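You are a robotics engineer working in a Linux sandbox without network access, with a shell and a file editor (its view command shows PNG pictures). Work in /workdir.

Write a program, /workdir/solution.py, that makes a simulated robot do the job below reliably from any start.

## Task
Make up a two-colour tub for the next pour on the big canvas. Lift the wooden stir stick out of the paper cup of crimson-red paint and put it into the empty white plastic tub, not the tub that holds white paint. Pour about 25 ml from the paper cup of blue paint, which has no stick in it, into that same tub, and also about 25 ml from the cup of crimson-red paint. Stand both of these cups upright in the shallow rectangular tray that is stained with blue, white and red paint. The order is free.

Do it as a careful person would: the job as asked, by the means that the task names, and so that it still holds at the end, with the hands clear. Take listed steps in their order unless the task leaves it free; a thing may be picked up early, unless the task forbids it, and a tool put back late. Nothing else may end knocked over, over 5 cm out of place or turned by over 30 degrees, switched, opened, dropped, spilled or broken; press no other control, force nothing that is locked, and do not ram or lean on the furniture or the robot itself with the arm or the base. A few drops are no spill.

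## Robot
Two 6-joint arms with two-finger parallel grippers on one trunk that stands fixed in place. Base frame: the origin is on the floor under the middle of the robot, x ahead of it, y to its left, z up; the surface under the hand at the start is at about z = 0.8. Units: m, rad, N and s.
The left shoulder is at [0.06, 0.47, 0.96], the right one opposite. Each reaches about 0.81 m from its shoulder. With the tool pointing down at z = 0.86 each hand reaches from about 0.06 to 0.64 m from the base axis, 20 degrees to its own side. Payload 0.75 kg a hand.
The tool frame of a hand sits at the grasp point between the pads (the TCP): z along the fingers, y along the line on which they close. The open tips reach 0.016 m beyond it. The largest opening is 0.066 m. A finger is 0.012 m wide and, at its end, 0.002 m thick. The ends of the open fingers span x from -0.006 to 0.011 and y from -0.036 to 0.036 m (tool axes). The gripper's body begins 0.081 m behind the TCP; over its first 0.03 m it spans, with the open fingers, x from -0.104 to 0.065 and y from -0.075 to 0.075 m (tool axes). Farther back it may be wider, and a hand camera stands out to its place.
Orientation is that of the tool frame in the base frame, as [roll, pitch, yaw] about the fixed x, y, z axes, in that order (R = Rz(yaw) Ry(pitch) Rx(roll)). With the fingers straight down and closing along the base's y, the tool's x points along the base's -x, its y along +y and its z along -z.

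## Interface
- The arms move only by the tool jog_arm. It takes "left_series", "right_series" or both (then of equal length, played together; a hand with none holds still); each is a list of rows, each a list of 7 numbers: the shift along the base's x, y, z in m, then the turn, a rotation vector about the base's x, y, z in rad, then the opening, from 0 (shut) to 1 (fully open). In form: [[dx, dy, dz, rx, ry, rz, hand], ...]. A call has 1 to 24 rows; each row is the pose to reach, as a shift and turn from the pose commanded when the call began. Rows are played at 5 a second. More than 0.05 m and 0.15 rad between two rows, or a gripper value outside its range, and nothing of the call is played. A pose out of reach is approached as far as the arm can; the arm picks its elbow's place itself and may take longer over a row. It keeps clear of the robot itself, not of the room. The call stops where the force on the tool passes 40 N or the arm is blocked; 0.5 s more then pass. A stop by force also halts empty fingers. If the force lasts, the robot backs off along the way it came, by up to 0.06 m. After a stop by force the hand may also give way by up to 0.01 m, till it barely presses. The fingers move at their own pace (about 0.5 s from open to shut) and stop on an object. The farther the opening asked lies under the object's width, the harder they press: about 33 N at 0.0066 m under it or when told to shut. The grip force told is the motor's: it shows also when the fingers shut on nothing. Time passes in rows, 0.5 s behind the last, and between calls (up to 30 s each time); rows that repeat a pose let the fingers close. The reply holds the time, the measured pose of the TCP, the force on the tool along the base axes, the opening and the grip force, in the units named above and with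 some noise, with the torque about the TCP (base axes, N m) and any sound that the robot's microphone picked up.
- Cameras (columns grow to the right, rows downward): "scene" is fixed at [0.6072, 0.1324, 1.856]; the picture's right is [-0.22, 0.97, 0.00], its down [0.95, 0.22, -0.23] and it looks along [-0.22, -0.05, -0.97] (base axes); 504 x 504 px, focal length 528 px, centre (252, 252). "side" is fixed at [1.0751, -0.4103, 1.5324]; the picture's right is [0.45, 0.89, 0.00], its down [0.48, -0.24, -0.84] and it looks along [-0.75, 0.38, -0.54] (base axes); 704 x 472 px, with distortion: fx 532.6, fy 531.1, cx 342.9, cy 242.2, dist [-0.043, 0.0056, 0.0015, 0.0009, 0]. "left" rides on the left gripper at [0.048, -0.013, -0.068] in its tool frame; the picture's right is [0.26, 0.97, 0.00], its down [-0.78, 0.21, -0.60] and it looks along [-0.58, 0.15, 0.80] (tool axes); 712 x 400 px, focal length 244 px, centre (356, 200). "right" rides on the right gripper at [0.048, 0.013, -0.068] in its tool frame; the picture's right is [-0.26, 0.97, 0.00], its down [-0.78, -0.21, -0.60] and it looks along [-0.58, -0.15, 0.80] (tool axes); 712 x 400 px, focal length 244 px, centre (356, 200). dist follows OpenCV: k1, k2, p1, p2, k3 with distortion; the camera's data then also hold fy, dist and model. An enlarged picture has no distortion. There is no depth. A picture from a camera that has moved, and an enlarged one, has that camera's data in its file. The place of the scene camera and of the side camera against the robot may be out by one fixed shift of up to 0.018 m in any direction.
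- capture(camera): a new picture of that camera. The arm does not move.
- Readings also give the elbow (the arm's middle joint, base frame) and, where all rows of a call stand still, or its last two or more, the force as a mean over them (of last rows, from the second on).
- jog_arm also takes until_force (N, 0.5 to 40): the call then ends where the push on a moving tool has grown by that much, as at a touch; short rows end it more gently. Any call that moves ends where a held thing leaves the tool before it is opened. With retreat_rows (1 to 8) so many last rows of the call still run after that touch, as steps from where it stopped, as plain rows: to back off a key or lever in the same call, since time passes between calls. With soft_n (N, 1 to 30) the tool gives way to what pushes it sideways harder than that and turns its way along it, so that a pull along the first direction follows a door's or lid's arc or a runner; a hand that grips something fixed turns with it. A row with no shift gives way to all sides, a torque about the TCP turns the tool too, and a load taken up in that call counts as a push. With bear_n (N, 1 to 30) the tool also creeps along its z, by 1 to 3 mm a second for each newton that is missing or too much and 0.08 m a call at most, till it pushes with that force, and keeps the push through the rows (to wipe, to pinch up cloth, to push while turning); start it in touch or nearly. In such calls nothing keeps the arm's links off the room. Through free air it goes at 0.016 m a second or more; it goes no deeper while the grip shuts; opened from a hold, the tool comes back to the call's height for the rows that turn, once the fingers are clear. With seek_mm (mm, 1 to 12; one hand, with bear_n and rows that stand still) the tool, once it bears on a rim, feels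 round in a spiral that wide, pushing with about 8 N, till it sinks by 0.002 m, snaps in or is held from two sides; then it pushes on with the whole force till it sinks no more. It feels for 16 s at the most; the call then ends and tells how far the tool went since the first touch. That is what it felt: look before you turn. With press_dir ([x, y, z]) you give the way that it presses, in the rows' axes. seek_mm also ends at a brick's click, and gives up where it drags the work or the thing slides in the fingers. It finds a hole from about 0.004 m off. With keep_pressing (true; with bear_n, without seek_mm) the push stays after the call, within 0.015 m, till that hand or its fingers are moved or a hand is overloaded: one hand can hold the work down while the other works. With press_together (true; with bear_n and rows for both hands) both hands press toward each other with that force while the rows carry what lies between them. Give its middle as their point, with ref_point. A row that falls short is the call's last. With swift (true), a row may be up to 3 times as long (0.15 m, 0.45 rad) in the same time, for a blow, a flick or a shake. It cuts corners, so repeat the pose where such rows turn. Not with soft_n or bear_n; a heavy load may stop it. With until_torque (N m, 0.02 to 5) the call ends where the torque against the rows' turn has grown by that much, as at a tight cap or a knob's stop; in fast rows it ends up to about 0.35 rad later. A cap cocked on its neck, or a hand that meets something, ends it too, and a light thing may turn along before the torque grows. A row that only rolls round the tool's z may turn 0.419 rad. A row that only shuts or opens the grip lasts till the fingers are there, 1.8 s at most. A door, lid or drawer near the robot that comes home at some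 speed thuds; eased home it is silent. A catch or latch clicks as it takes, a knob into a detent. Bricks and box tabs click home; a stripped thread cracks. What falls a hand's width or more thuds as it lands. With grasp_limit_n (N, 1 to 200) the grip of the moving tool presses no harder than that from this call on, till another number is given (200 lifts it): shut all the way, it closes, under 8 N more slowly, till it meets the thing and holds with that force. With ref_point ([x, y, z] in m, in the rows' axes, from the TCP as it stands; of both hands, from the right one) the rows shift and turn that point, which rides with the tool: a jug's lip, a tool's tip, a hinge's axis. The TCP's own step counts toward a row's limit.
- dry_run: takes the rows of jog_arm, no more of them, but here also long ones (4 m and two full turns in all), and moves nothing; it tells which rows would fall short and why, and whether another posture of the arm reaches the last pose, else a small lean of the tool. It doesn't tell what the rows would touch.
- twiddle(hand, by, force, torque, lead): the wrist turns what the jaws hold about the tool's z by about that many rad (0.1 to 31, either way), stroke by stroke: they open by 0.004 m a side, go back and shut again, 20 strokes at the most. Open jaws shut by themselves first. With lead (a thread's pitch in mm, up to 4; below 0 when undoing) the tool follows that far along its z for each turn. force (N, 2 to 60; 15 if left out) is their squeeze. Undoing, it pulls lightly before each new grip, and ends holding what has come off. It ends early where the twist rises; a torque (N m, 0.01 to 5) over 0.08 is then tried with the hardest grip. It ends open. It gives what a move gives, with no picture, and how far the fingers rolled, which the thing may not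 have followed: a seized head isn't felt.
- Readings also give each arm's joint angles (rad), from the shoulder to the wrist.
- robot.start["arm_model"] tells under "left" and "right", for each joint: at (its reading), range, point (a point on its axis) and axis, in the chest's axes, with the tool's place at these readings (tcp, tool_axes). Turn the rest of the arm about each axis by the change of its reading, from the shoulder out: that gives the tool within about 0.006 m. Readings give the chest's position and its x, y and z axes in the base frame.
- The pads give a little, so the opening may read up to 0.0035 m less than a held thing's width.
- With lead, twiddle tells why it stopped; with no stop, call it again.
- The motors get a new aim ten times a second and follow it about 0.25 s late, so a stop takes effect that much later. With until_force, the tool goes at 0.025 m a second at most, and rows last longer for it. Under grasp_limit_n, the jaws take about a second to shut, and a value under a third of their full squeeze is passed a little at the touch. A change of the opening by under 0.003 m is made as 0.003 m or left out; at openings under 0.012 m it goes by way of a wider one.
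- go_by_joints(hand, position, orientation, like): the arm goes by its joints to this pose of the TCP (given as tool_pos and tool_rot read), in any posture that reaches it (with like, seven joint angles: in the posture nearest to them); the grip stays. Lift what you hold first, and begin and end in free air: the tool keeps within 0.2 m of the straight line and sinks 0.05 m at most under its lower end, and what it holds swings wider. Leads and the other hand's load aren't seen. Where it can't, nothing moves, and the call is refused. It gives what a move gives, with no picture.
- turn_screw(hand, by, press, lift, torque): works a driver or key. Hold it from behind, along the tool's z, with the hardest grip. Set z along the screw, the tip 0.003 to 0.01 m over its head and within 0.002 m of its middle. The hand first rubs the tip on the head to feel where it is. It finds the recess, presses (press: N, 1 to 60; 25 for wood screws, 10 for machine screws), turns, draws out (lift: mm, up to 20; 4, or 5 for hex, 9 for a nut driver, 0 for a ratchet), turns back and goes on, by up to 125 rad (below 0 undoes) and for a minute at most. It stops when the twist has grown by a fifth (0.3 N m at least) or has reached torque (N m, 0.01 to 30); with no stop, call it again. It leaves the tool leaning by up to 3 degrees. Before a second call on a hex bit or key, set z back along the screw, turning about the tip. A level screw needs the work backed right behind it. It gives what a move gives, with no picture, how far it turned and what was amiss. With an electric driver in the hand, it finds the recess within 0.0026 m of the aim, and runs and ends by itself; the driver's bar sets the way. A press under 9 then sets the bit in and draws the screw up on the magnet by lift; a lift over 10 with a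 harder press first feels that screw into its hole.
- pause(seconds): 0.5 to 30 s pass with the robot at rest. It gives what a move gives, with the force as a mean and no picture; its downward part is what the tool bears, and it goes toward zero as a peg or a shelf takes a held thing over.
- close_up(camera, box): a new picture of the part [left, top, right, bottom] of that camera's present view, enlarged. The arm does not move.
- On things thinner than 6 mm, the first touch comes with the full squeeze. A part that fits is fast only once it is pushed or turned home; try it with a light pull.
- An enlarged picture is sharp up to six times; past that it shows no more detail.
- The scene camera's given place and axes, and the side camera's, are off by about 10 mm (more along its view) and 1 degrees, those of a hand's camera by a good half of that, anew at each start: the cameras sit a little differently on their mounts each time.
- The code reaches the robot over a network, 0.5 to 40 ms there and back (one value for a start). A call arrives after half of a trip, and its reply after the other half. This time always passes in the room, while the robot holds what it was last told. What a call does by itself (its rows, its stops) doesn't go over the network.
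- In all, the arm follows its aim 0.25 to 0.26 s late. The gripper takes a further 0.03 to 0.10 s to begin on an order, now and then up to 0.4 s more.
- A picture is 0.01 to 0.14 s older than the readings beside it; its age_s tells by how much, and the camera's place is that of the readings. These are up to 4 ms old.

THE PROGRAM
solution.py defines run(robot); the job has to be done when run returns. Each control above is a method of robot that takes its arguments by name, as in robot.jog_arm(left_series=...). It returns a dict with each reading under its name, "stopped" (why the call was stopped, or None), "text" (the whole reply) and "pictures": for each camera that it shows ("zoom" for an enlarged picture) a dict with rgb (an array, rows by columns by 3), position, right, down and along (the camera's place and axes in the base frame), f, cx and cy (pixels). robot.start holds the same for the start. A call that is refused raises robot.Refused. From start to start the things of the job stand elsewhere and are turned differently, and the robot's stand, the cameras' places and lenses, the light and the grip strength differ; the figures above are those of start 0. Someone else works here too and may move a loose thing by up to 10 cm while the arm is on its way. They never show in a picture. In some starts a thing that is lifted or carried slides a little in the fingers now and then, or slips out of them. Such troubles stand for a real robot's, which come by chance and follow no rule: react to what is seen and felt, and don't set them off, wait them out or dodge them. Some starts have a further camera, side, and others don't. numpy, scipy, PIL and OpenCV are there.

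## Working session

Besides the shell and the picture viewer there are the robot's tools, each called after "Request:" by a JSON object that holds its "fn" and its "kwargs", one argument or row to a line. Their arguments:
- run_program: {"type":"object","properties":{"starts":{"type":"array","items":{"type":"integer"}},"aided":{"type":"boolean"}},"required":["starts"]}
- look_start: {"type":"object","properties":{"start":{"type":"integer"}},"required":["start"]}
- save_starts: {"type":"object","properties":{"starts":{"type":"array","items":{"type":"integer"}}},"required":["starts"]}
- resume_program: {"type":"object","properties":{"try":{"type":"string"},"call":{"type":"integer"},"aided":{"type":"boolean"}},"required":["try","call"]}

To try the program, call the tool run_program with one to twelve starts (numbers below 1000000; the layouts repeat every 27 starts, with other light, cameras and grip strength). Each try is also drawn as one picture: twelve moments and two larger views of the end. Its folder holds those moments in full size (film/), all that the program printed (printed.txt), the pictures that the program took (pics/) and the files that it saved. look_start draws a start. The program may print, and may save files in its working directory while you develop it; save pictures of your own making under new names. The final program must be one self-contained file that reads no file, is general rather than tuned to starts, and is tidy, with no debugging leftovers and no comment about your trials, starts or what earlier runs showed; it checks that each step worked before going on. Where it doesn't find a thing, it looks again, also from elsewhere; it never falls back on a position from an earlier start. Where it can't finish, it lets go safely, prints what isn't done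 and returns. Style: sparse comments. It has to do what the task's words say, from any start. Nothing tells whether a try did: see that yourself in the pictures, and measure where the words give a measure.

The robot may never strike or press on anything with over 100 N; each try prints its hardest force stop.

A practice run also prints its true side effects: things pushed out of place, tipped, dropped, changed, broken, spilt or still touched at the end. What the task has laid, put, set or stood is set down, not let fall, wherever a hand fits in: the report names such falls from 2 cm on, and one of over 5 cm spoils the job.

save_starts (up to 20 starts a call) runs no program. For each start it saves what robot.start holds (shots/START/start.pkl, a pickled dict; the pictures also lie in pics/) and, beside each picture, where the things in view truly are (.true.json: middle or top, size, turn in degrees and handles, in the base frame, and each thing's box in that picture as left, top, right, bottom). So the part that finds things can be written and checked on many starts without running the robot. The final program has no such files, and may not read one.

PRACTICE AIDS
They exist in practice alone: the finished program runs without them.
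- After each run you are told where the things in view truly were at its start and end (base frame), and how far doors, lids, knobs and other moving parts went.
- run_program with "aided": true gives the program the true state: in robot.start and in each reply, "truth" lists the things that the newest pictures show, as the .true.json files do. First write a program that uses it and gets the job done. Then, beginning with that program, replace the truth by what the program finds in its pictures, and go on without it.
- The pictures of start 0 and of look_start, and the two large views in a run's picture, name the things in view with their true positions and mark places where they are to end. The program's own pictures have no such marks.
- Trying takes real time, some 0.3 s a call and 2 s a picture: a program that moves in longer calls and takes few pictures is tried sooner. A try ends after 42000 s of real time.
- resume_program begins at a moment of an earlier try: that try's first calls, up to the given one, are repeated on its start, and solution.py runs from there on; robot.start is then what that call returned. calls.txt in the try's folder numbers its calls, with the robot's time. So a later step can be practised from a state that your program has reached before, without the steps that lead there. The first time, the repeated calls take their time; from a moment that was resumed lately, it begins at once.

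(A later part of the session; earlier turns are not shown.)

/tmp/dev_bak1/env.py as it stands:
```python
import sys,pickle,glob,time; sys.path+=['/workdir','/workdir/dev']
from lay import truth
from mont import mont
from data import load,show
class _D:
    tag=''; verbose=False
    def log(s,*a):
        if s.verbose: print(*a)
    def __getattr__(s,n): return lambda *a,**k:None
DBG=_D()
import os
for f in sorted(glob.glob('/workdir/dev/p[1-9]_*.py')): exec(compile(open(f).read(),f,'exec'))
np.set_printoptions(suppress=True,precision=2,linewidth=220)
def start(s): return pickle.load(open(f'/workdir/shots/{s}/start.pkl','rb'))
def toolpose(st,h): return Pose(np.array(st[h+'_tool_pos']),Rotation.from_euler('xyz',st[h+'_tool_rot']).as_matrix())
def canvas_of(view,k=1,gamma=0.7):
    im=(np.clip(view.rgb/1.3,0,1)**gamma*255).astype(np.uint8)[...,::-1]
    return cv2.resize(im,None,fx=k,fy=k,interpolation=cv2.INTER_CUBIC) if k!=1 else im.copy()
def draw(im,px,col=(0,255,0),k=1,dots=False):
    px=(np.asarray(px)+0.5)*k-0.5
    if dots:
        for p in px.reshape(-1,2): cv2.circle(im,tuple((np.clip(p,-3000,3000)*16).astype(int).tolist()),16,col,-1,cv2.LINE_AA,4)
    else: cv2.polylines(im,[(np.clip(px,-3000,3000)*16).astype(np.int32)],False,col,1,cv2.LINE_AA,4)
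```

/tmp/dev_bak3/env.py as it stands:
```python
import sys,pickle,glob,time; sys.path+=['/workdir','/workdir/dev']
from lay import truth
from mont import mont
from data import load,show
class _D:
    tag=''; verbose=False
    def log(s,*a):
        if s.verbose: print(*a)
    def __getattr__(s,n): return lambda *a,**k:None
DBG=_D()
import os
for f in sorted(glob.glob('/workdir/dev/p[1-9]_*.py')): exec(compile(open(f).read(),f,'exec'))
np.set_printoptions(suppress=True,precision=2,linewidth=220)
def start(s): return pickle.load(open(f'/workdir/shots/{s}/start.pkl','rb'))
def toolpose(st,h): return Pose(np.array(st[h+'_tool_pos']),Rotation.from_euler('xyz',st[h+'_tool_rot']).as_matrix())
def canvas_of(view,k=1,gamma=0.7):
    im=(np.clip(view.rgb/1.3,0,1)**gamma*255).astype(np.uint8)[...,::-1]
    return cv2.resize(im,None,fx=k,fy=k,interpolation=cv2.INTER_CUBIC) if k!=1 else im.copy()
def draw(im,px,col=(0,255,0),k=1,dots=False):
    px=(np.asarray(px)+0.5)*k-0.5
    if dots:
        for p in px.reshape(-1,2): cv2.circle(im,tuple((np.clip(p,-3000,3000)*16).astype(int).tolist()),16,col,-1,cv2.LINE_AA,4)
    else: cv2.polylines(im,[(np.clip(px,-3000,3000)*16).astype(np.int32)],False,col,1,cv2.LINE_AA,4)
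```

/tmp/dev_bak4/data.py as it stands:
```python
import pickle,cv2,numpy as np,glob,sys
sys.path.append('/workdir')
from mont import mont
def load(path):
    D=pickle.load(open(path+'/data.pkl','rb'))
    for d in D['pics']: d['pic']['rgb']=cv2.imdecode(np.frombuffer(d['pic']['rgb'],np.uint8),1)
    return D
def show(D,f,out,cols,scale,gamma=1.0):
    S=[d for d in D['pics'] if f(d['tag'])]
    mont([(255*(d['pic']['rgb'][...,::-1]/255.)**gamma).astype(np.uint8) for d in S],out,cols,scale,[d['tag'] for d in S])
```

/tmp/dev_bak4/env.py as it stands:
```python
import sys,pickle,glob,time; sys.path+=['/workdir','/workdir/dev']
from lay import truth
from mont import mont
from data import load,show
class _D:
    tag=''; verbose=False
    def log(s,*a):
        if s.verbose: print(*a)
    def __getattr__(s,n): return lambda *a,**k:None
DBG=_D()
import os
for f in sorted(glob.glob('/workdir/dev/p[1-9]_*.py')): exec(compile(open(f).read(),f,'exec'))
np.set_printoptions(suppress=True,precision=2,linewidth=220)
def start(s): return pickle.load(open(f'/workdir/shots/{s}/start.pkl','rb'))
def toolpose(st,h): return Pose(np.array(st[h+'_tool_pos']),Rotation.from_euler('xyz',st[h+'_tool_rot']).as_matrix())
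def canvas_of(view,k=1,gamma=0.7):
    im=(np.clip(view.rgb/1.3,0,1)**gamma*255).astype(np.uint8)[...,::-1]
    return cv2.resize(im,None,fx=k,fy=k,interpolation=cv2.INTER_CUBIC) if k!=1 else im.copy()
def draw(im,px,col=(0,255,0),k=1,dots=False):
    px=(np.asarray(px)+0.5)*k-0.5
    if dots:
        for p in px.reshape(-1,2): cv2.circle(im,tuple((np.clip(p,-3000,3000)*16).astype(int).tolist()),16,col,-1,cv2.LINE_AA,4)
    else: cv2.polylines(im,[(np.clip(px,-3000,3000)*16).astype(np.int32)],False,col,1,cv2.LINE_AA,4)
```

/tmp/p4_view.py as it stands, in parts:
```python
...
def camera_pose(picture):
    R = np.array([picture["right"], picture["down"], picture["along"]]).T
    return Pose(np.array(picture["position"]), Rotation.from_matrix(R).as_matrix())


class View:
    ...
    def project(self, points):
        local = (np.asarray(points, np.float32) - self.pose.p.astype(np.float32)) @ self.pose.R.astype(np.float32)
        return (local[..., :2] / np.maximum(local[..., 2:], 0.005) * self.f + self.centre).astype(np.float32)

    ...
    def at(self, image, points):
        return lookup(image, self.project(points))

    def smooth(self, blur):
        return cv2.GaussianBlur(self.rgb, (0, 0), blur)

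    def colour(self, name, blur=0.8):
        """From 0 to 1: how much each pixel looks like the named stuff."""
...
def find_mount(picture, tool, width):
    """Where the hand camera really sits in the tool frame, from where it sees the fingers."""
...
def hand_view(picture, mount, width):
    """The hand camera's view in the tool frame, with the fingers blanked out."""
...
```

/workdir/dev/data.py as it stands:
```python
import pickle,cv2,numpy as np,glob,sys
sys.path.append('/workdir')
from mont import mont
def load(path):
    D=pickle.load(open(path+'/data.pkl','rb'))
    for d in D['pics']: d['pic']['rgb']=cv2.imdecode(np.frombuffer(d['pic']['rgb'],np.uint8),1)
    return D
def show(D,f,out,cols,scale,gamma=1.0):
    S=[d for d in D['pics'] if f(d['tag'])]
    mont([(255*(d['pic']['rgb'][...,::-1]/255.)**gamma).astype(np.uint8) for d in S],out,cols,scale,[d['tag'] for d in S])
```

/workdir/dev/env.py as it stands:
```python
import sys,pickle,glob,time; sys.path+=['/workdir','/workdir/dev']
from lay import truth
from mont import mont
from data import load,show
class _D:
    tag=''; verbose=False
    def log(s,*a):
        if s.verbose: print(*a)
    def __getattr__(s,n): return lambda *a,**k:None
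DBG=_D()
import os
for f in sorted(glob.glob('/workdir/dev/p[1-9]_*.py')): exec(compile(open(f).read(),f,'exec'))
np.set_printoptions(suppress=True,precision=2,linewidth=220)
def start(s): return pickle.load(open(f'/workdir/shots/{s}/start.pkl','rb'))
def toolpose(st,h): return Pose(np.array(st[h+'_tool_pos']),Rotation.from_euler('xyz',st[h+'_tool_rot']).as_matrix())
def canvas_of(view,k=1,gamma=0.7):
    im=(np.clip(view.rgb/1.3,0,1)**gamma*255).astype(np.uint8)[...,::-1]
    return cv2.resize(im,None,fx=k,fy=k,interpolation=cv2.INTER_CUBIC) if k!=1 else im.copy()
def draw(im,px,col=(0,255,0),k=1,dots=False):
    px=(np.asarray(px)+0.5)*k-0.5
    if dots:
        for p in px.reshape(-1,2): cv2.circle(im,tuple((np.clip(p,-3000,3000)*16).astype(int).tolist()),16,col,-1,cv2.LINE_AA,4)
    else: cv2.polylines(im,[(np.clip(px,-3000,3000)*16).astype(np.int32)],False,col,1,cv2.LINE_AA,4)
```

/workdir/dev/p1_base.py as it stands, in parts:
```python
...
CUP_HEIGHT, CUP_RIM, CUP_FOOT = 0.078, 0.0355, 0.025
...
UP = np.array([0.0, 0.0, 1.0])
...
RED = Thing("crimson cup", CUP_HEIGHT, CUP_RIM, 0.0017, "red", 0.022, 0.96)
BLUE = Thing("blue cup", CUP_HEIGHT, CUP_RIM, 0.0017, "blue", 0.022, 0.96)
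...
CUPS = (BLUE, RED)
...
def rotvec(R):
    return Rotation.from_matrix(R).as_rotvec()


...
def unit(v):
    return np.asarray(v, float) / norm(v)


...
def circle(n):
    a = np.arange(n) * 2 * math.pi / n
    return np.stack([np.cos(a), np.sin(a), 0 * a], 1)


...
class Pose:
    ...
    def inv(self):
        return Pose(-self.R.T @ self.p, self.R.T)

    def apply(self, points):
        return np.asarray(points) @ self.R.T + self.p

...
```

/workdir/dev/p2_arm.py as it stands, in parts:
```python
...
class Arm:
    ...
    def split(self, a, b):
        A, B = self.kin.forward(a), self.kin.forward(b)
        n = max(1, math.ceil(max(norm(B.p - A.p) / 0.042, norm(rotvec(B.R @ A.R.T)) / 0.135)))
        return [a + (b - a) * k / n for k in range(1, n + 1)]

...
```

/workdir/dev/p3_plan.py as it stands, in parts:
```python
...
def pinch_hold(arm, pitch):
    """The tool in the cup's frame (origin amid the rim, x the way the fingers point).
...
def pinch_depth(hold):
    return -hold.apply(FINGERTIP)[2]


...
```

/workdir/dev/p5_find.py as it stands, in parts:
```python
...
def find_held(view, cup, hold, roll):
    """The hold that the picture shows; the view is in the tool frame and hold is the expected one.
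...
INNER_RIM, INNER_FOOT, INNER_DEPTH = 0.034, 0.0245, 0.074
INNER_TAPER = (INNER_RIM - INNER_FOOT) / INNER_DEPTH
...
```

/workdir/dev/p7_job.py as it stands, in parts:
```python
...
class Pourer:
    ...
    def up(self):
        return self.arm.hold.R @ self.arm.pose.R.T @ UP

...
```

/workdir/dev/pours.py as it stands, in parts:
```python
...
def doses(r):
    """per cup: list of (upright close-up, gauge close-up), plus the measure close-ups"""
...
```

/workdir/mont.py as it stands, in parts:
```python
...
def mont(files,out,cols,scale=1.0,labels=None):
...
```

```bash
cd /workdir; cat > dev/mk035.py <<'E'
# builds dev/doses_<run>.pkl from a final-build run: per dose the in-cup close-ups with mount, hold and up
import sys; sys.path.insert(0,'dev')
from env import *
from pours import *
def pic(f):
    j=json.load(open(f[:-4]+'.json')); j['rgb']=cv2.imread(f)[...,::-1].copy(); return j
class A: side=1
def one(r):
    s=r.split('start')[1]; st=start(s); out=[]
    tp=toolpose(st,'left'); nominal=tp.inv()@camera_pose(st['pictures']['left'])
    mount,q=find_mount(st['pictures']['left'],tp,st['left_gripper_width'])
    for d,cup in zip(doses(r),CUPS):
        hold=None; D=dict(run=r[5:],cup=cup.content,mount=(mount.p,mount.R),pics=[])
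        for f in sorted(d['up']+d['meas']+d['lip']):
            p=pic(f); v=hand_view(p,mount,0.004)
            if hold is None:
                c=[find_held(v,cup,pinch_hold(A,math.radians(k)),0.22) for k in (72,66)]
                hold=max(c,key=lambda x:x[1])[0]
            h,sure=find_held(v,cup,hold,0.002)
            dp,dr=(h.p-hold.p)*1000,np.degrees(rotvec(hold.R@h.R.T)); hold=h
            tool=camera_pose(p)@nominal.inv(); up=hold.R@tool.R.T@UP
            kind=[k for k in d if f in d[k]][0]
            D['pics'].append(dict(f=f,kind=kind,hold=(hold.p,hold.R),up=up,sure=sure,width=0.004))
            print(s,cup.content,kind,f[-12:-9],'%.2f'%sure,dp.round(1),dr.round(1),'tilt %.1f'%math.degrees(math.acos(up[2])),'depth %.1f'%(pinch_depth(hold)*1000))
        out.append(D)
    return out
from multiprocessing import Pool
if __name__=='__main__':
    pickle.dump(sum(Pool(2).map(one,sorted(glob.glob('runs/%s_*'%sys.argv[1]))),[]),open('dev/doses_%s.pkl'%sys.argv[1],'wb'))
E
time OMP_NUM_THREADS=1 python dev/mk035.py 035 > /tmp/o.txt; sort -s -k1,1 /tmp/o.txt | grep -E '^(293|290|295|288)'
```

```text
288 blue up 118 0.98 [ 0.   0.  -0.1] [-0.1  0.   0. ] tilt 2.4 depth 31.3
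288 blue meas 127 0.97 [-0.   0.   0.3] [-0.   0.3 -0. ] tilt 23.4 depth 30.9
288 blue meas 131 0.96 [0.  0.  0.1] [ 0.1 -0.   0. ] tilt 47.9 depth 30.9
288 blue lip 136 0.92 [-0.   0.2 -0.6] [ 0.  -0.8 -0. ] tilt 67.8 depth 31.6
288 blue up 142 0.96 [ 0.  -0.3  0.4] [-0.1  0.6  0. ] tilt 2.4 depth 31.1
288 blue lip 153 0.94 [-0.   0.3 -0.5] [-0.  -0.2 -0. ] tilt 69.8 depth 31.6
288 blue up 159 0.96 [ 0.  -0.2  0.3] [-0.1  0.3  0. ] tilt 2.7 depth 31.3
288 blue lip 169 0.91 [-0.1  0.3 -0.4] [ 0.1 -0.8  0. ] tilt 72.3 depth 31.7
288 blue up 175 0.96 [-0.  -0.3  0.4] [-0.1  0.1  0. ] tilt 2.3 depth 31.3
288 red up 209 0.98 [ 0.   0.  -0.1] [-0.1 -0.  -0. ] tilt 0.9 depth 25.0
288 red meas 221 0.97 [-0.1  0.2 -0.1] [-0.1  0.3 -0. ] tilt 22.5 depth 25.1
288 red meas 224 0.97 [-0.3 -0.  -0.3] [ 0.1 -0.4  0. ] tilt 43.7 depth 25.4
288 red lip 230 0.91 [-0.2 -0.  -0.4] [ 0.1 -0.4 -0. ] tilt 61.2 depth 25.9
288 red up 235 0.97 [ 0.  -0.3  0.4] [-0.1  0.4 -0. ] tilt 1.8 depth 25.4
288 red lip 245 0.94 [-0.6  0.1 -0.1] [ 0.1 -0.5 -0. ] tilt 62.4 depth 25.6
288 red up 251 0.97 [ 0.4  0.1 -0.3] [-0.1 -2.4  0. ] tilt 2.4 depth 26.2
290 blue up 120 0.95 [-0.  -0.   0.1] [ 0.1 -0.   0. ] tilt 4.3 depth 31.8
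290 blue meas 129 0.92 [-0.  -0.3  0.5] [0.  1.1 0. ] tilt 23.7 depth 31.2
290 blue meas 133 0.88 [-0.2  0.3 -0.5] [-0.1 -0.9  0. ] tilt 50.2 depth 31.7
290 blue lip 138 0.88 [ 0.1 -0.3  0.2] [-0.1  0.7  0. ] tilt 69.0 depth 31.5
290 blue up 144 0.92 [ 0.1  0.3 -0.2] [ 0.1 -0.9  0. ] tilt 2.5 depth 31.7
290 red up 181 0.99 [ 0.   0.1 -0.2] [-0.1 -0.1  0. ] tilt 1.2 depth 32.7
290 red meas 190 0.93 [-2.6 -0.5  1. ] [-0.1 -8.5  0. ] tilt 23.7 depth 32.7
290 red meas 194 0.91 [-0.2 -0.2 -0.1] [-0.   0.5 -0. ] tilt 40.9 depth 32.7
290 red lip 198 0.90 [-0.2  0.  -0.3] [0.1 0.  0. ] tilt 58.7 depth 33.1
290 red up 204 0.97 [-0.   0.3 -0.4] [-0.1 -0.6  0. ] tilt 1.1 depth 33.6
290 red lip 216 0.94 [-0.5  0.1 -0.6] [ 0.1  0.  -0. ] tilt 60.3 depth 34.2
290 red up 221 0.97 [-0.   0.4 -0.4] [-0.  -0.8 -0. ] tilt 1.4 depth 34.7
293 blue up 122 0.98 [-0.  0. -0.] [-0.1 -0.1  0. ] tilt 5.1 depth 33.3
293 blue meas 130 0.98 [-0.1  0.2 -0.1] [-0.   0.8  0. ] tilt 16.4 depth 33.3
293 blue meas 133 0.97 [-0.3  0.2 -0.7] [ 0.1 -0.6 -0. ] tilt 39.3 depth 34.1
293 blue lip 139 0.97 [-0.3  0.4 -1.3] [0.1 0.6 0. ] tilt 59.4 depth 35.4
293 blue up 145 0.98 [-0.2  0.1 -0.1] [-0.1 -1.1  0. ] tilt 5.0 depth 35.6
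293 blue lip 156 0.80 [-3.2 -1.9  4.9] [-0.  -9.9 -0. ] tilt 62.8 depth 31.6
293 blue up 162 0.96 [ 0.  -0.3  0.5] [-0.1 -0.7  0. ] tilt 13.3 depth 31.1
293 red up 197 0.96 [-0. -0. -0.] [-0.1  0.3 -0. ] tilt 2.6 depth 26.6
293 red meas 206 0.97 [-0.4 -0.2  0.5] [-0.1  2.1 -0. ] tilt 19.6 depth 25.7
293 red meas 209 0.97 [ 0.1 -0.  -0.8] [0. 0. 0.] tilt 36.5 depth 26.6
293 red lip 214 0.95 [ 0.1 -0.5 -0.5] [ 0.1  4.2 -0. ] tilt 54.7 depth 26.4
293 red up 219 0.91 [-0.3  0.7  1.2] [-0.2 -7.2 -0. ] tilt 3.3 depth 26.4
295 blue up 113 0.90 [-0.6  0.3 -0.3] [-0.  -5.4 -0. ] tilt 2.8 depth 31.3
295 blue meas 125 0.87 [-0.5 -0.3  0.5] [0.  1.4 0. ] tilt 21.2 depth 30.6
295 blue meas 128 0.85 [-0.   0.1 -0.1] [-0.1 -0.3  0. ] tilt 45.2 depth 30.7
295 blue lip 134 0.79 [ 0.2  0.1 -0.7] [-0.1  0.9  0. ] tilt 61.4 depth 31.3
295 blue up 140 0.88 [ 0.  -0.2  0.4] [-0.1  0.2  0. ] tilt 4.4 depth 30.9
295 red up 180 0.98 [ 0.  0. -0.] [-0.1 -0.1 -0. ] tilt 4.6 depth 25.3
295 red meas 192 0.98 [-0.2  0.3 -0.2] [-0.1 -0.5  0. ] tilt 17.2 depth 25.5
295 red meas 195 0.98 [-0.4 -0.2  0.3] [0.1 0.2 0. ] tilt 39.0 depth 25.2
295 red lip 201 0.84 [ 0.1 -0.1 -1.2] [0.1 1.3 0. ] tilt 56.5 depth 26.2
295 red up 211 0.96 [0.  0.2 0.1] [-0.1 -3.6  0. ] tilt 4.4 depth 26.6
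295 red lip 223 0.84 [-1.7 -0.7  0.3] [-0.1 -0.8  0. ] tilt 59.2 depth 26.4
295 red up 233 0.95 [-1.6 -0.2  1.5] [ 0.1 -7.9  0. ] tilt 6.5 depth 25.8
295 red lip 244 0.87 [-0.6 -0.  -0.6] [ 0.1  1.3 -0. ] tilt 61.7 depth 26.2
295 red up 250 0.93 [ 0.1 -0.   0.7] [ 0.  -1.8  0. ] tilt 4.6 depth 25.7
295 red lip 260 0.83 [-0.6 -0.3  0.6] [-0.1 -0.6 -0. ] tilt 64.7 depth 25.2
295 red up 266 0.94 [0.  0.1 0.6] [ 0.1 -2.  -0. ] tilt 4.8 depth 24.8
real	1m59.722s
user	3m25.681s
sys	0m3.163s
```

```bash
cd /workdir; cat > dev/mkdev.py <<'E'
import sys; sys.path.insert(0,'dev')
from env import *
import re
out=[]
for r in sorted(glob.glob('runs/027_*')+glob.glob('runs/028_*')+glob.glob('runs/034_*')):
    D=load(r); P=D['pics']; cur=None
    for i,d in enumerate(P):
        if not(d['zoom'] and d.get('load') in('blue cup','crimson cup') and d['tag'].startswith('pour')): continue
        hold=Pose(*d.get('hold',d['hold0'])); up=hold.R@d['R'].T@UP; t=math.degrees(math.acos(up[2]))
        cup='blue' if d['load']=='blue cup' else 'red'
        if cur is None or cur['cup']!=cup: cur=dict(run=r[5:],cup=cup,mount=d['mnt'],pics=[]); out.append(cur)
        kind='up' if t<12 else 'meas' if 'hold' in d else 'lip'
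        p=dict(d['pic']); p['rgb']=cv2.imencode('.png',p['rgb'])[1]
        cur['pics'].append(dict(pic=p,kind=kind,hold=(hold.p,hold.R),up=up,width=d['width'],t=d['t']))
for D in out: print(D['run'],D['cup'],''.join(p['kind'][0] for p in D['pics']))
pickle.dump(out,open('dev/doses_dev.pkl','wb'))
E
python dev/mkdev.py
```

```text
027_start20 blue ummlulu
027_start20 red ummlu
027_start23 blue ummlulu
027_start23 red ummlllulu
027_start24 blue ummlulu
027_start24 red uummlululu
028_start111 blue ummlulu
028_start111 red ummlululu
028_start113 blue ummlululu
028_start113 red ummlulu
028_start127 blue ummlulu
028_start127 red ummlulu
028_start149 blue ummlululu
028_start149 red ummlululululu
028_start160 blue ummlulu
028_start160 red ummlulu
034_start218 blue ummlu
034_start221 blue ummlu
034_start223 red uummlu
034_start227 red ummlu
034_start230 red ummlu
034_start232 red ummlu
034_start235 blue ummlllu
034_start236 red ummllu
034_start238 red ummlu
034_start240 blue uummlu
034_start241 blue ummlu
034_start242 blue ummlu
```

```bash
cd /workdir; cat > dev/dd.py <<'E'
from env import *
import json
def all_doses(names=('dev','035')):
    return sum([pickle.load(open(f'/workdir/dev/doses_{n}.pkl','rb')) for n in names],[])
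def cupview(D,p):
    if 'f' in p: pc=json.load(open(p['f'][:-4]+'.json')); pc['rgb']=cv2.imread(p['f'])[...,::-1].copy()
    else: pc=dict(p['pic']); pc['rgb']=cv2.imdecode(pc['rgb'],1)
    m=Pose(*D['mount']); v=hand_view(pc,m,p['width']); v.pose=Pose(*p['hold'])@m
    return v
def wall(phi,z):
    phi,z=np.broadcast_arrays(phi,z); r=INNER_RIM+INNER_TAPER*z
    return np.stack([r*np.cos(phi),r*np.sin(phi),z],-1)
E
cat > dev/a.py <<'E'
import sys; sys.path.insert(0,'dev')
from dd import *
ims=[];lab=[]
for D in all_doses():
    if not any(k in D['run'] for k in sys.argv[1:]): continue
    for k,p in enumerate(q for q in D['pics'] if q['kind']=='up'):
        v=cupview(D,p)
        W=wall(np.radians(np.linspace(150,-90,240))[None],np.linspace(-0.03,-0.076,184)[:,None])
        im=v.at(v.smooth(0.8),W)*(0.3+0.7*v.at(v.clear,W))[...,None]
        ims.append((255*np.clip(im/0.9,0,1)**0.6).astype(np.uint8)[...,::-1]); lab.append('%s %d'%(D['run'][-3:],k))
mont(ims,'m1.png',7,1.12,lab); print(len(ims))
E
python dev/a.py 273 295 274 288 293 149
```

```text
43
```

View /workdir/m1.png

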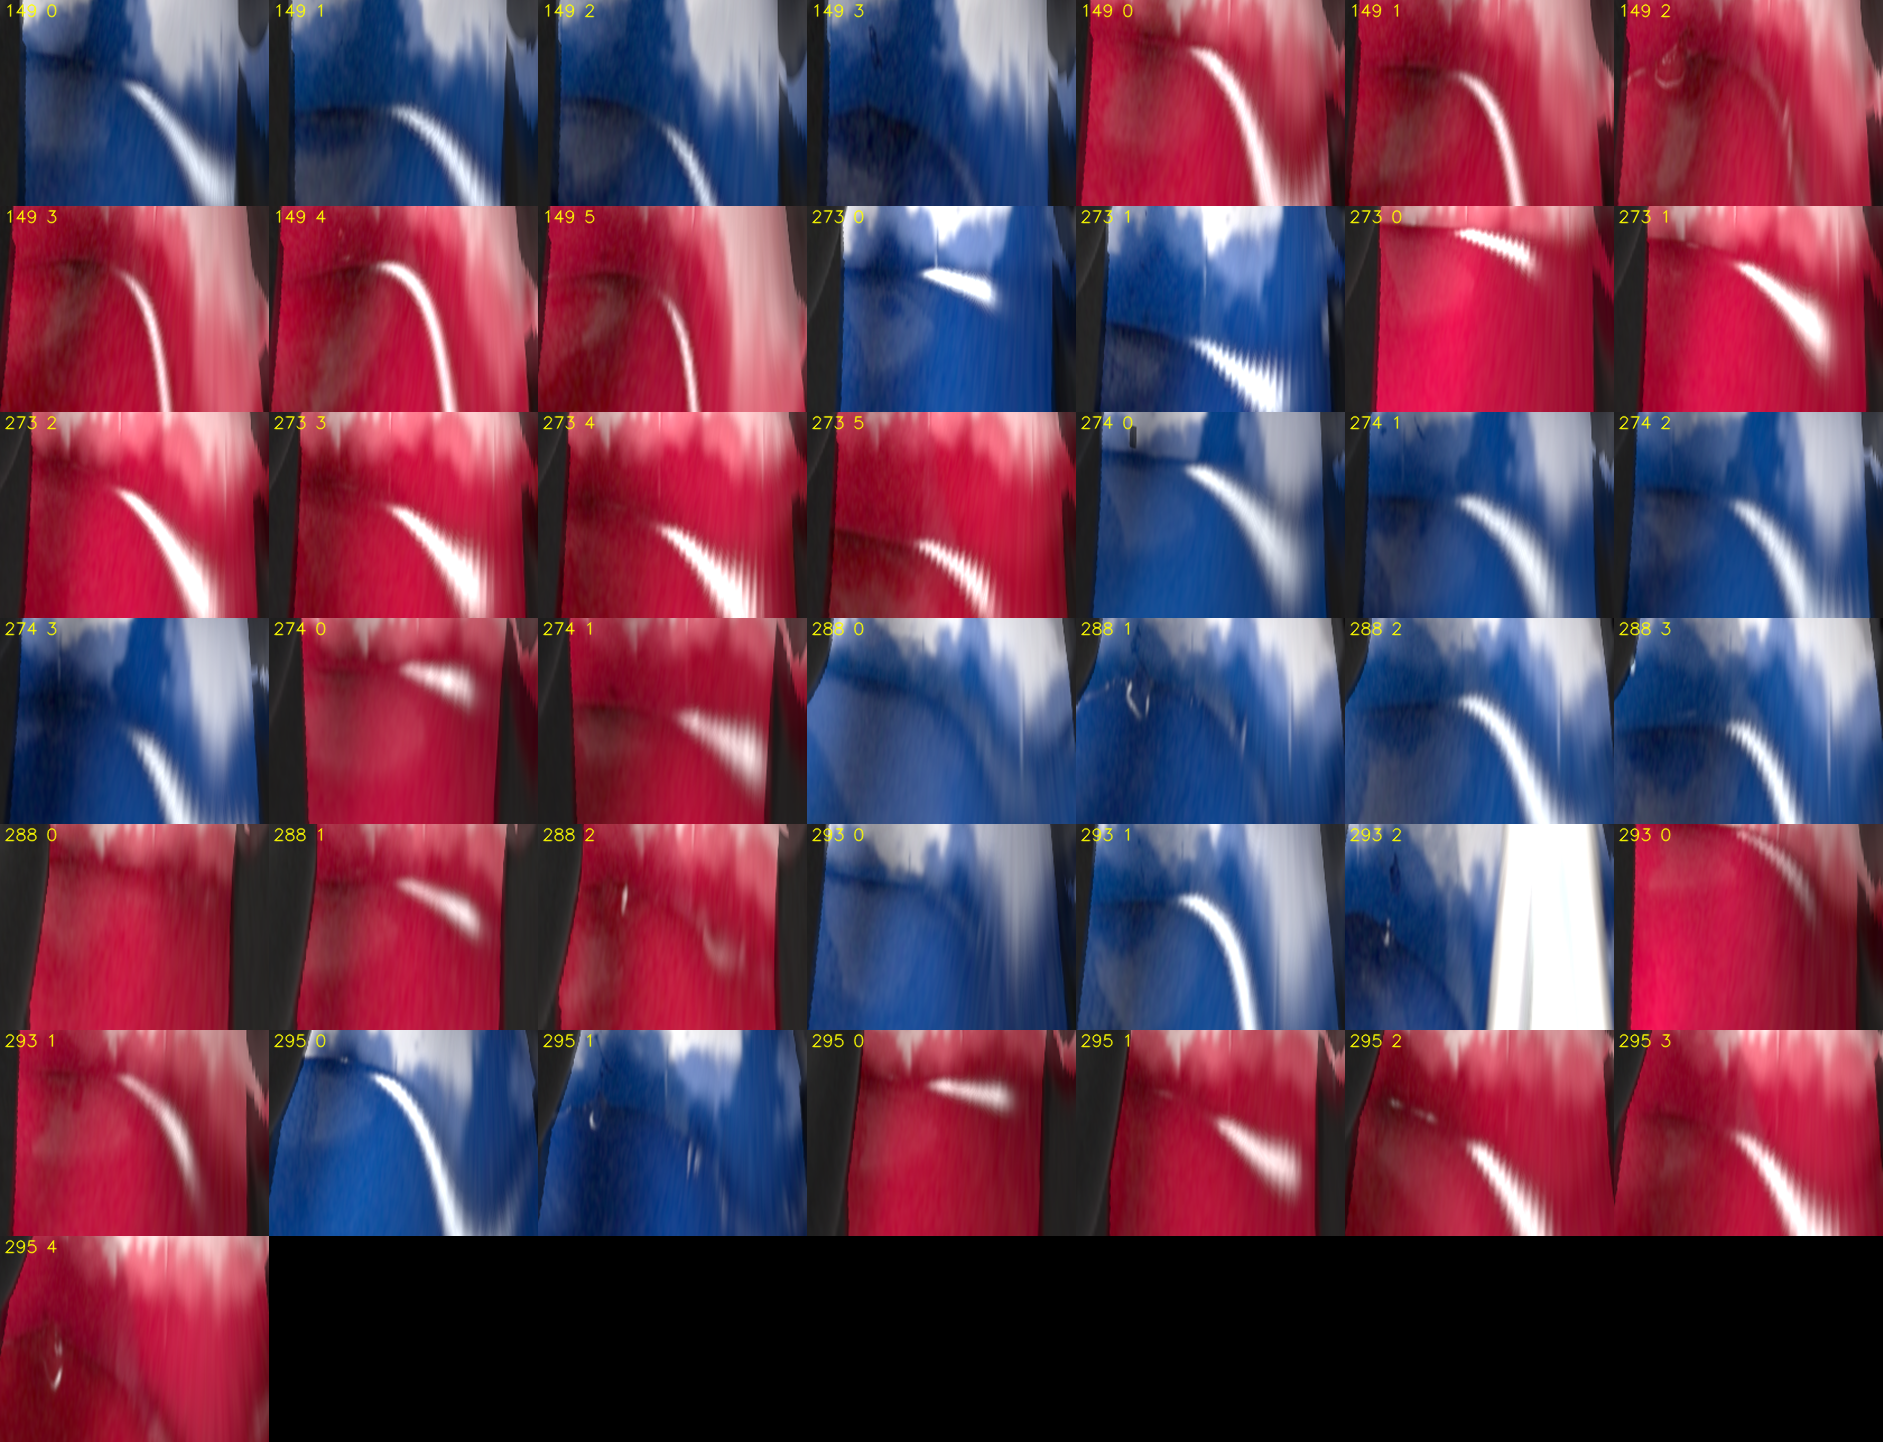

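```bash
cd /workdir; cat > dev/a.py <<'E'
import sys; sys.path.insert(0,'dev')
from dd import *
from pours import doses
D=[d for d in all_doses(['035']) if '293' in d['run']][0]
ims=[];lab=[]; h0=None
for p in D['pics']:
    v=cupview(D,p); v.pose=Pose(*D['mount'])
    h,s=find_held(v,BLUE,Pose(*p['hold']),0.22); h0=h0 or h
    print(p['f'][-12:],p['kind'],'%.2f'%s,np.degrees(rotvec(h0.R@h.R.T)).round(1),(h.p-h0.p)*1000)
    im=canvas_of(v); draw(im,v.project(h.inv().apply(circle(60)*CUP_RIM))); ims.append(im); lab.append(p['f'][-12:-9]+p['kind'])
for f in doses('runs/035_start293')[0]['gauge']:
    ims.append((255*(cv2.imread(f)/255.)**0.6).astype(np.uint8)); lab.append(f[-12:-9])
ims=ims[:1]+ims[2:]; lab=lab[:1]+lab[2:]
mont(ims,'m1.png',3,0.85,lab)
E
python dev/a.py
```

```text
122_zoom.png up 0.99 [0. 0. 0.] [0. 0. 0.]
130_zoom.png meas 0.98 [ 0.2  0.6 -0. ] [-0.17  0.14  0.05]
133_zoom.png meas 0.97 [ 1.6  0.  -0. ] [-0.53 -0.21  0.8 ]
139_zoom.png lip 0.97 [ 1.5  0.4 -0. ] [-0.89  0.25 -0.76]
145_zoom.png up 0.98 [ 2.3 -0.7  0. ] [-1.11  0.07  0.12]
156_zoom.png lip 0.90 [ -1.1 -10.   -0.1] [-3.97 -0.42  1.21]
162_zoom.png up 0.97 [ -1.5 -11.   -0.2] [-4.01 -0.41  1.24]
```

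View /workdir/m1.png

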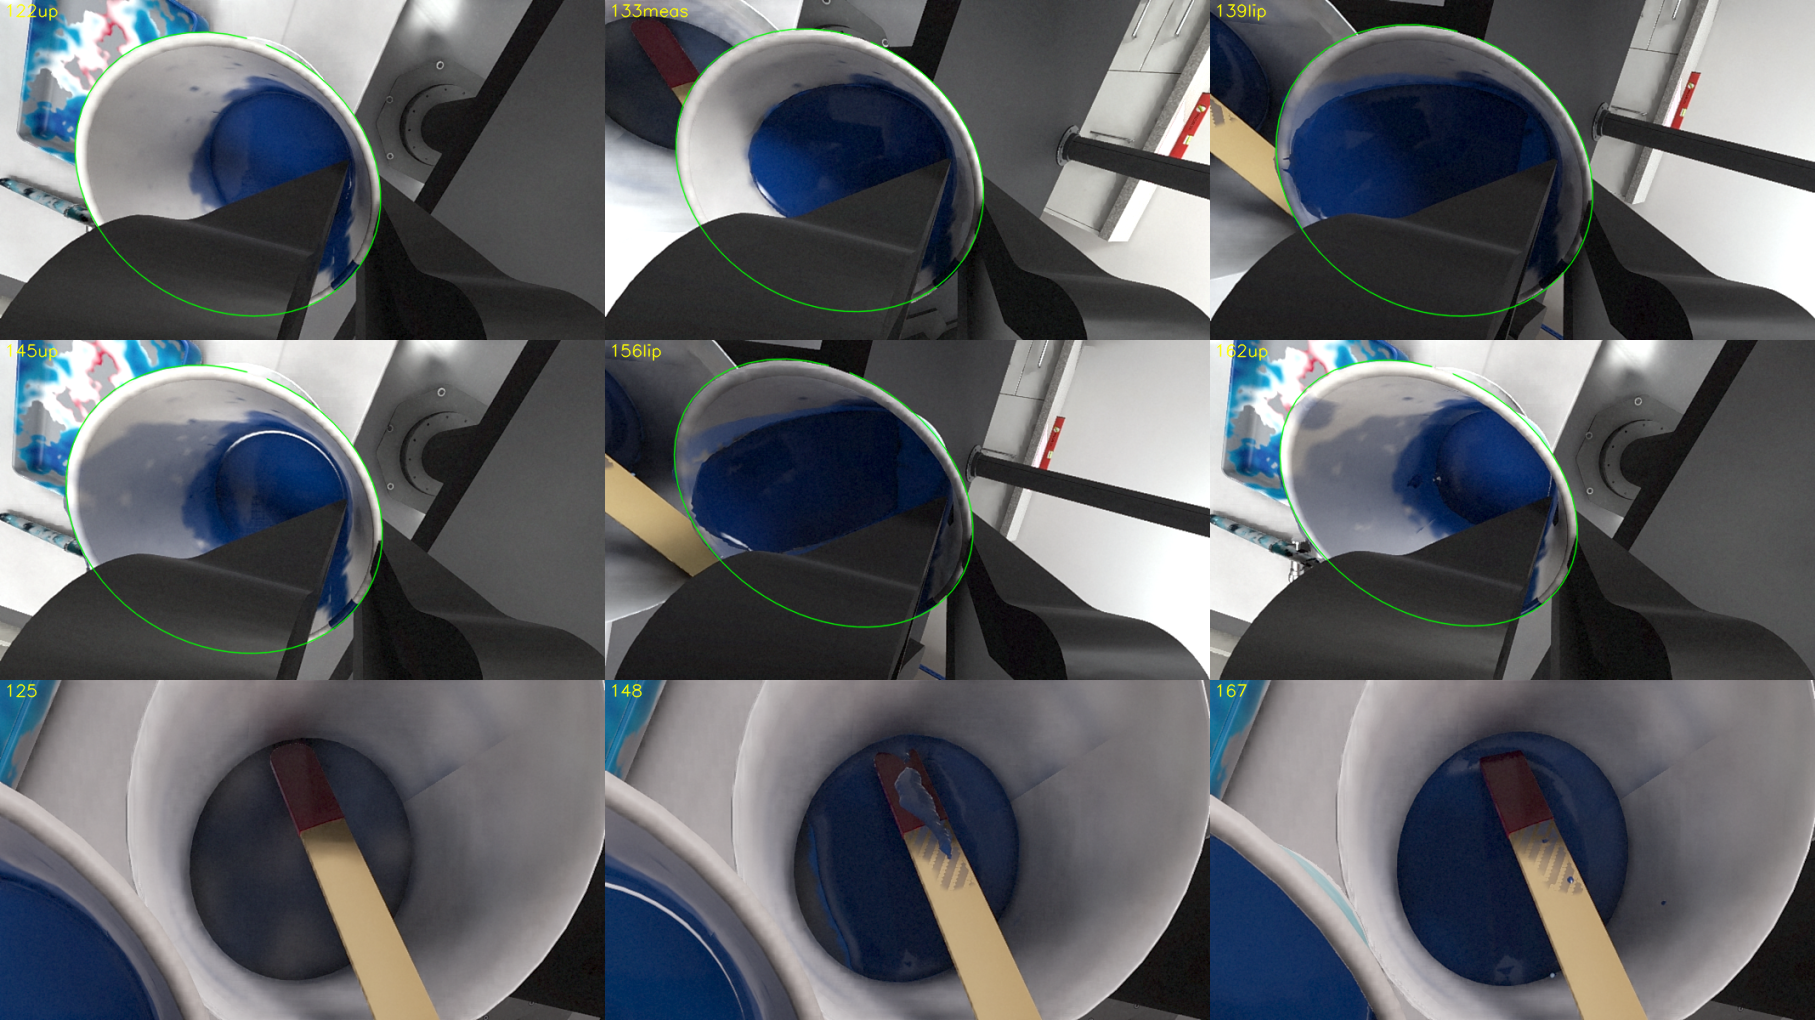

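```bash
cd /workdir; cat dev/t_pool2.py; cat > dev/t_roll.py <<'E'
import sys; sys.path.insert(0,'dev')
from dd import *
from multiprocessing import Pool
def one(D):
    o='%s %-4s'%(D['run'][-3:],D['cup']); h0=None; cup=BLUE if D['cup']=='blue' else RED; h=Pose(*D['pics'][0]['hold']); R=[]
    for p in D['pics']:
        v=cupview(D,p); v.pose=Pose(*D['mount'])
        h,s=find_held(v,cup,h,0.22)
        if h0 is None: h,s=find_held(v,cup,h,0.22); h0=h; o+=' d%.0f'%(pinch_depth(h)*1000)
        r=np.degrees(rotvec(h0.R@h.R.T)); o+=' %s%.1f/%.0f'%(p['kind'][0],r[0],r[1])
    return o+' d%.0f'%(pinch_depth(h)*1000)
if __name__=='__main__': print(*Pool(2).map(one,all_doses()),sep='\n')
E
time OMP_NUM_THREADS=1 python dev/t_roll.py
```

```text
import sys; sys.path.insert(0,'dev')
from t_pool import *
import re
TRUE={241:23,242:20,221:25,240:22,235:12,218:26,238:23,223:24,236:14,227:12,230:21,232:21}
last=None; S=[]; neg=[]; rnd=np.random.default_rng(0); dev=[]
for r,d,v in gauges('runs/027_* runs/028_* runs/034_*'):
    tub=[l for l in open(r+'/log.txt') if ' find empty tub ' in l and 'True' in l and float(l.split()[0])<=d['t']][-1]
    near=at_height([float(x) for x in re.findall(r'-?\d+\.?\d*',tub.split('[')[1])[:2]],.908)
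    m,s=fit(v,near); V=pool_volume(.908-m[2]); S.append(s)
    c=at_height(m,.908); dev.append(pool_volume(.908-fit(v,c+rz(rnd.uniform(0,7))[:,0]*.011)[0][2])-V)
    for k in (.02,.03,.05,.09):
        if rnd.random()<.4: 
            g=c+rz(rnd.uniform(0,7))[:,0]*k; m2,s2=fit(v,g); neg.append(s2>.5 and norm((m2-g)[:2])<.014)
            if neg[-1]: print(' <false k%.2f s%.2f dz%.1f>'%(k,s2,(m2-m)[2]*1e3),end='')
    if (r,d['load'])!=last: V0=V; print('\n%s %s true %s'%(r[5:].replace('start',''),d['load'][0],TRUE.get(int(r.split('start')[1]))),'s%.2f'%s,end='')
    else: print(' | %.1f s%.2f'%(V-V0,s),end='')
    last=(r,d['load'])
print(); print('sure min',min(S),'false',sum(neg),len(neg),'guess dependence',np.abs(dev).max())
t20 blue d30 u0.0/0 m-1.1/-0 m0.4/-0 l0.9/-0 u1.2/1 l0.9/-0 u1.7/-5 d29
t20 red  d31 u0.0/0 m-0.8/-1 m1.0/-1 l0.1/0 u-1.3/-3 d30
t23 blue d29 u0.0/0 m-0.9/1 m-2.8/1 l-4.2/0 u-1.8/-4 l-1.8/-8 u-1.4/-9 d29
t23 red  d23 u0.0/0 m0.1/1 m-2.6/2 l-0.9/2 l-0.9/2 l-0.3/1 u0.1/-1 l-0.4/1 u0.9/-1 d23
t24 blue d32 u0.0/0 m-0.5/1 m1.7/-0 l1.6/-0 u0.2/-0 l-0.1/-1 u0.1/-1 d32
t24 red  d29 u0.0/0 u0.0/-0 m0.4/-0 m0.6/-1 l1.1/-0 u-0.1/-3 l-0.1/-3 u-0.1/-3 l1.0/-7 u-0.2/-7 d28
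111 blue d28 u0.0/0 m-1.5/1 m-2.2/1 l-2.2/1 u-1.7/-1 l-1.6/0 u-1.5/-1 d28
111 red  d22 u0.0/0 m0.2/2 m3.3/3 l6.2/3 u3.4/-2 l4.0/1 u3.1/-3 l3.4/-4 u2.7/-3 d21
113 blue d30 u0.0/0 m-0.6/1 m1.8/1 l-0.1/0 u0.8/-2 l2.5/-1 u2.6/-1 l2.8/-1 u2.4/-1 d31
113 red  d29 u0.0/0 m-0.9/-2 m-1.9/-8 l-1.9/-7 u-1.1/-9 l-1.9/-10 u-1.8/-12 d28
127 blue d31 u0.0/0 m-0.4/-1 m-1.2/1 l-0.8/1 u2.0/-1 l2.2/-0 u2.8/-1 d31
127 red  d29 u0.0/0 m-0.6/0 m0.5/1 l0.9/1 u0.3/-0 l-0.1/1 u0.3/-0 d29
149 blue d27 u0.0/0 m0.8/1 m0.8/3 l1.2/4 u1.1/1 l1.4/1 u2.4/0 l2.2/-0 u2.8/0 d25
149 red  d31 u0.0/0 m0.8/0 m3.0/1 l2.3/1 u4.0/0 l3.4/1 u4.8/-1 l4.9/1 u5.0/-1 l5.6/0 u5.4/-1 l4.7/-1 u5.4/-2 d29
160 blue d27 u0.0/0 m0.4/-1 m1.8/-1 l1.8/-1 u0.3/0 l0.1/-1 u-0.3/-0 d26
160 red  d29 u0.0/0 m4.4/-1 m4.4/-1 l3.9/1 u0.6/-1 l3.5/-4 u0.5/-2 d29
218 blue d30 u0.0/0 m-0.8/1 m1.2/1 l0.5/1 u0.7/-1 d30
221 blue d30 u0.0/0 m-0.9/-1 m0.7/0 l-1.1/0 u0.0/-1 d30
223 red  d24 u0.0/0 u-0.2/0 m0.4/2 m0.7/1 l1.1/1 u-1.6/-0 d25
227 red  d29 u0.0/0 m1.2/1 m1.7/1 l-0.3/3 u0.1/0 d29
230 red  d31 u0.0/0 m1.5/2 m1.6/2 l0.8/2 u-0.5/1 d31
232 red  d30 u0.0/0 m0.9/-0 m3.1/1 l3.0/2 u2.5/-3 d27
235 blue d32 u0.0/0 m0.7/0 m-0.2/2 l1.2/1 l2.0/1 l2.2/1 u1.3/-0 d32
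236 red  d27 u0.0/0 m0.0/-0 m1.8/2 l1.2/-2 l1.4/3 u1.3/-1 d26
238 red  d30 u0.0/0 m1.1/1 m4.6/1 l1.4/2 u1.1/-0 d30
240 blue d29 u0.0/0 u-0.2/0 m0.4/0 m1.0/1 l0.3/0 u-0.4/0 d29
241 blue d31 u0.0/0 m-0.3/1 m1.9/2 l2.1/1 u1.2/-2 d30
242 blue d30 u0.0/0 m-0.2/1 m1.0/0 l0.3/1 u1.4/-1 d31
270 blue d32 u0.0/0 m-0.8/0 m-1.0/1 l-0.2/-0 u0.2/0 d31
270 red  d25 u0.0/0 m0.6/-0 m0.1/1 l1.7/-2 u1.0/-1 l2.7/-2 u2.4/1 d23
273 blue d29 u0.0/0 m1.7/-0 m1.8/-1 l0.6/-3 u-1.1/-1 d29
273 red  d27 u0.0/0 m-1.9/1 m-0.4/0 l-0.3/1 u-1.5/0 l-0.7/1 u-1.1/-1 l0.2/0 u-0.8/-1 l0.5/-1 u-0.2/-3 l0.8/-3 u-0.4/-3 d27
274 blue d28 u0.0/0 m-0.5/0 m0.5/1 l2.0/1 u1.3/-1 l1.8/-0 u1.3/-2 l0.1/1 u1.2/-2 d28
274 red  d23 u0.0/0 m0.2/-1 m1.4/0 l3.4/1 u1.2/-2 d23
276 blue d31 u0.0/0 m0.2/1 m0.1/1 l0.7/0 u-0.5/-1 d31
276 red  d28 u0.0/0 m1.9/2 m5.3/3 l6.7/4 u4.4/-2 d24
279 blue d26 u0.0/0 m-0.4/-1 m0.4/2 l-0.3/2 u0.6/0 d26
279 red  d30 u0.0/0 m0.1/-1 m3.0/-0 l2.9/0 u0.5/-0 d30
282 blue d31 u0.0/0 m1.4/-0 m3.0/1 l3.1/0 u1.4/-0 d31
282 red  d24 u0.0/0 m0.6/-0 m2.4/-1 l2.2/1 u0.6/-1 d24
283 blue d24 u0.0/0 m0.3/-1 m3.2/1 l4.1/-0 u0.4/-1 d24
283 red  d23 u0.0/0 m0.2/1 m0.2/1 l1.9/2 u1.3/-2 l4.0/-1 u1.4/-4 d23
288 blue d31 u0.0/0 m-0.6/0 m1.2/-0 l0.6/-0 u0.4/0 l0.7/-0 u0.7/-0 l1.3/-0 u0.5/-1 d30
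288 red  d24 u0.0/0 m1.8/3 m2.2/3 l4.1/3 u2.7/-1 l3.1/2 u3.6/-0 d21
290 blue d32 u0.0/0 m-0.2/1 m1.6/1 l2.2/1 u0.5/0 d31
290 red  d33 u0.0/0 m1.1/-8 m1.2/-8 l2.0/-8 u1.6/-8 l3.5/-9 u3.2/-9 d31
293 blue d33 u0.0/0 m0.2/1 m1.6/0 l2.7/0 u2.3/-0 l-1.2/-10 u-1.5/-11 d33
293 red  d22 u0.0/0 m2.9/2 m2.6/2 l4.9/3 u0.0/-1 d22
295 blue d30 u0.0/0 m-0.4/2 m-0.4/1 l-0.3/2 u-1.1/2 d31
295 red  d24 u0.0/0 m-0.2/1 m1.7/2 l1.9/3 u1.2/-3 l0.4/-3 u-1.0/-11 l2.0/-11 u0.2/-11 l0.0/-13 u0.9/-15 d23
296 blue d27 u0.0/0 m-2.3/-3 m-0.6/-3 l-1.3/-7 u-0.8/-9 d26
296 red  d23 u0.0/0 m0.6/1 m0.7/2 l0.4/1 u-1.1/-6 d24
real	3m36.996s
user	6m40.434s
sys	0m1.244s
```

```bash
cd /workdir; OMP_NUM_THREADS=1 python dev/t_pool2.py 2>&1 | sed 's/ s0\.[0-9]*//g' | head -30
cat > dev/a.py <<'E'
import sys; sys.path.insert(0,'dev')
from dd import *
for D in all_doses():
    cup=BLUE if D['cup']=='blue' else RED; o=''
    for p in D['pics']:
        if p['kind']!='lip': continue
        v=cupview(D,p); ring=circle(72); ring=ring[ring@unit(p['up']*[1,1,0])<-0.96]
        lip=ring*(CUP_RIM+np.linspace(-0.003,0.001,12))[:,None,None]
        c=v.at(v.colour(cup.content),lip); cl=v.at(v.clear,lip).mean()
        o+=' %.2f/%.2f(%.1f)'%(c.min(0).mean(),c.mean(),cl)
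    print(D['run'][-3:],D['cup'],o)
E
python dev/a.py
```

```text
027_20 b true None | 22.6 | 24.8
027_20 c true None | 24.8
027_23 b true None | 20.3 | 27.9
027_23 c true None | 12.2 | 23.4
027_24 b true None | 19.5 | 27.1
027_24 c true None | 20.6 | 20.2 | 22.8
028_111 b true None | 17.8 | 26.0
028_111 c true None | 20.5 | 21.5 | 26.9
028_113 b true None | 20.9 | 20.8 | 25.2
028_113 c true None | 20.9 | 22.9
028_127 b true None | 19.2 | 24.9
028_127 c true None | 20.3 | 25.5
028_149 b true None | 23.9 | 23.0 | 29.5
028_149 c true None | 19.8 | 20.3 | 21.7 | 21.7 | 30.6
028_160 b true None | 18.9 | 34.1
028_160 c true None | 18.3 | 27.8
034_218 b true 26 <false k0.05 dz-45.7> | 24.7
034_221 b true 25 | 22.4
034_223 c true 24 | 24.1
034_227 c true 12 | 8.2
034_230 c true 21 | 21.3
034_232 c true 21 | 22.1
034_235 b true 12 | 7.7
034_236 c true 14 | 10.4
034_238 c true 23 | 21.0
034_240 b true 22 | 23.1
034_241 b true 23 | 20.7
034_242 b true 20 | 19.4
sure min 0.6 false 1 108 guess dependence 0.5274191489847198
t20 blue  0.00/0.19(1.0) 0.00/0.10(1.0)
t20 red  0.00/0.44(1.0)
t23 blue  0.00/0.17(1.0) 0.00/0.23(1.0)
t23 red  0.57/0.86(1.0) 0.57/0.83(1.0) 0.56/0.82(1.0) 0.00/0.38(1.0)
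t24 blue  0.00/0.33(1.0) 0.00/0.13(1.0)
t24 red  0.00/0.24(1.0) 0.00/0.34(1.0) 0.00/0.13(0.9)
111 blue  0.00/0.36(1.0) 0.00/0.29(1.0)
111 red  0.04/0.55(1.0) 0.00/0.18(1.0) 0.16/0.51(1.0)
113 blue  0.00/0.19(1.0) 0.00/0.06(1.0) 0.00/0.05(1.0)
113 red  0.00/0.41(0.9) 0.50/0.79(1.0)
127 blue  0.00/0.32(1.0) 0.00/0.38(1.0)
127 red  0.00/0.42(1.0) 0.00/0.19(1.0)
149 blue  0.00/0.24(0.8) 0.00/0.19(0.8) 0.00/0.08(0.8)
149 red  0.00/0.21(1.0) 0.15/0.61(1.0) 0.12/0.70(1.0) 0.00/0.53(0.9) 0.00/0.38(0.9)
160 blue  0.00/0.18(1.0) 0.00/0.14(1.0)
160 red  0.00/0.27(1.0) 0.00/0.09(1.0)
218 blue  0.00/0.12(1.0)
221 blue  0.00/0.11(0.9)
223 red  0.00/0.28(1.0)
227 red  0.25/0.75(1.0)
230 red  0.00/0.50(1.0)
232 red  0.00/0.58(1.0)
235 blue  0.57/0.81(1.0) 0.55/0.86(1.0) 0.34/0.77(1.0)
236 red  0.55/0.86(1.0) 0.35/0.85(1.0)
238 red  0.00/0.41(0.9)
240 blue  0.00/0.20(1.0)
241 blue  0.00/0.17(1.0)
242 blue  0.01/0.32(1.0)
270 blue  0.00/0.06(0.7)
270 red  0.00/0.53(1.0) 0.02/0.58(1.0)
273 blue  0.00/0.10(0.8)
273 red  0.52/0.87(1.0) 0.35/0.80(1.0) 0.62/0.83(1.0) 0.52/0.82(1.0) 0.00/0.22(0.9)
274 blue  0.00/0.23(1.0) 0.01/0.43(1.0) 0.23/0.63(0.9)
274 red  0.00/0.21(0.8)
276 blue  0.00/0.33(1.0)
276 red  0.00/0.33(0.9)
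279 blue  0.00/0.16(0.9)
279 red  0.00/0.29(1.0)
282 blue  0.00/0.35(1.0)
282 red  0.00/0.35(0.9)
283 blue  0.00/0.34(0.9)
283 red  0.51/0.79(1.0) 0.00/0.16(0.9)
288 blue  0.00/0.13(1.0) 0.00/0.27(0.9) 0.00/0.13(0.9)
288 red  0.00/0.43(1.0) 0.00/0.33(1.0)
290 blue  0.00/0.09(0.9)
290 red  0.15/0.48(0.9) 0.02/0.35(0.9)
293 blue  0.00/0.15(1.0) 0.00/0.18(0.9)
293 red  0.00/0.23(1.0)
295 blue  0.00/0.15(1.0)
295 red  0.67/0.81(1.0) 0.51/0.78(1.0) 0.00/0.35(1.0) 0.00/0.27(1.0)
296 blue  0.00/0.17(1.0)
296 red  0.00/0.23(1.0)
```

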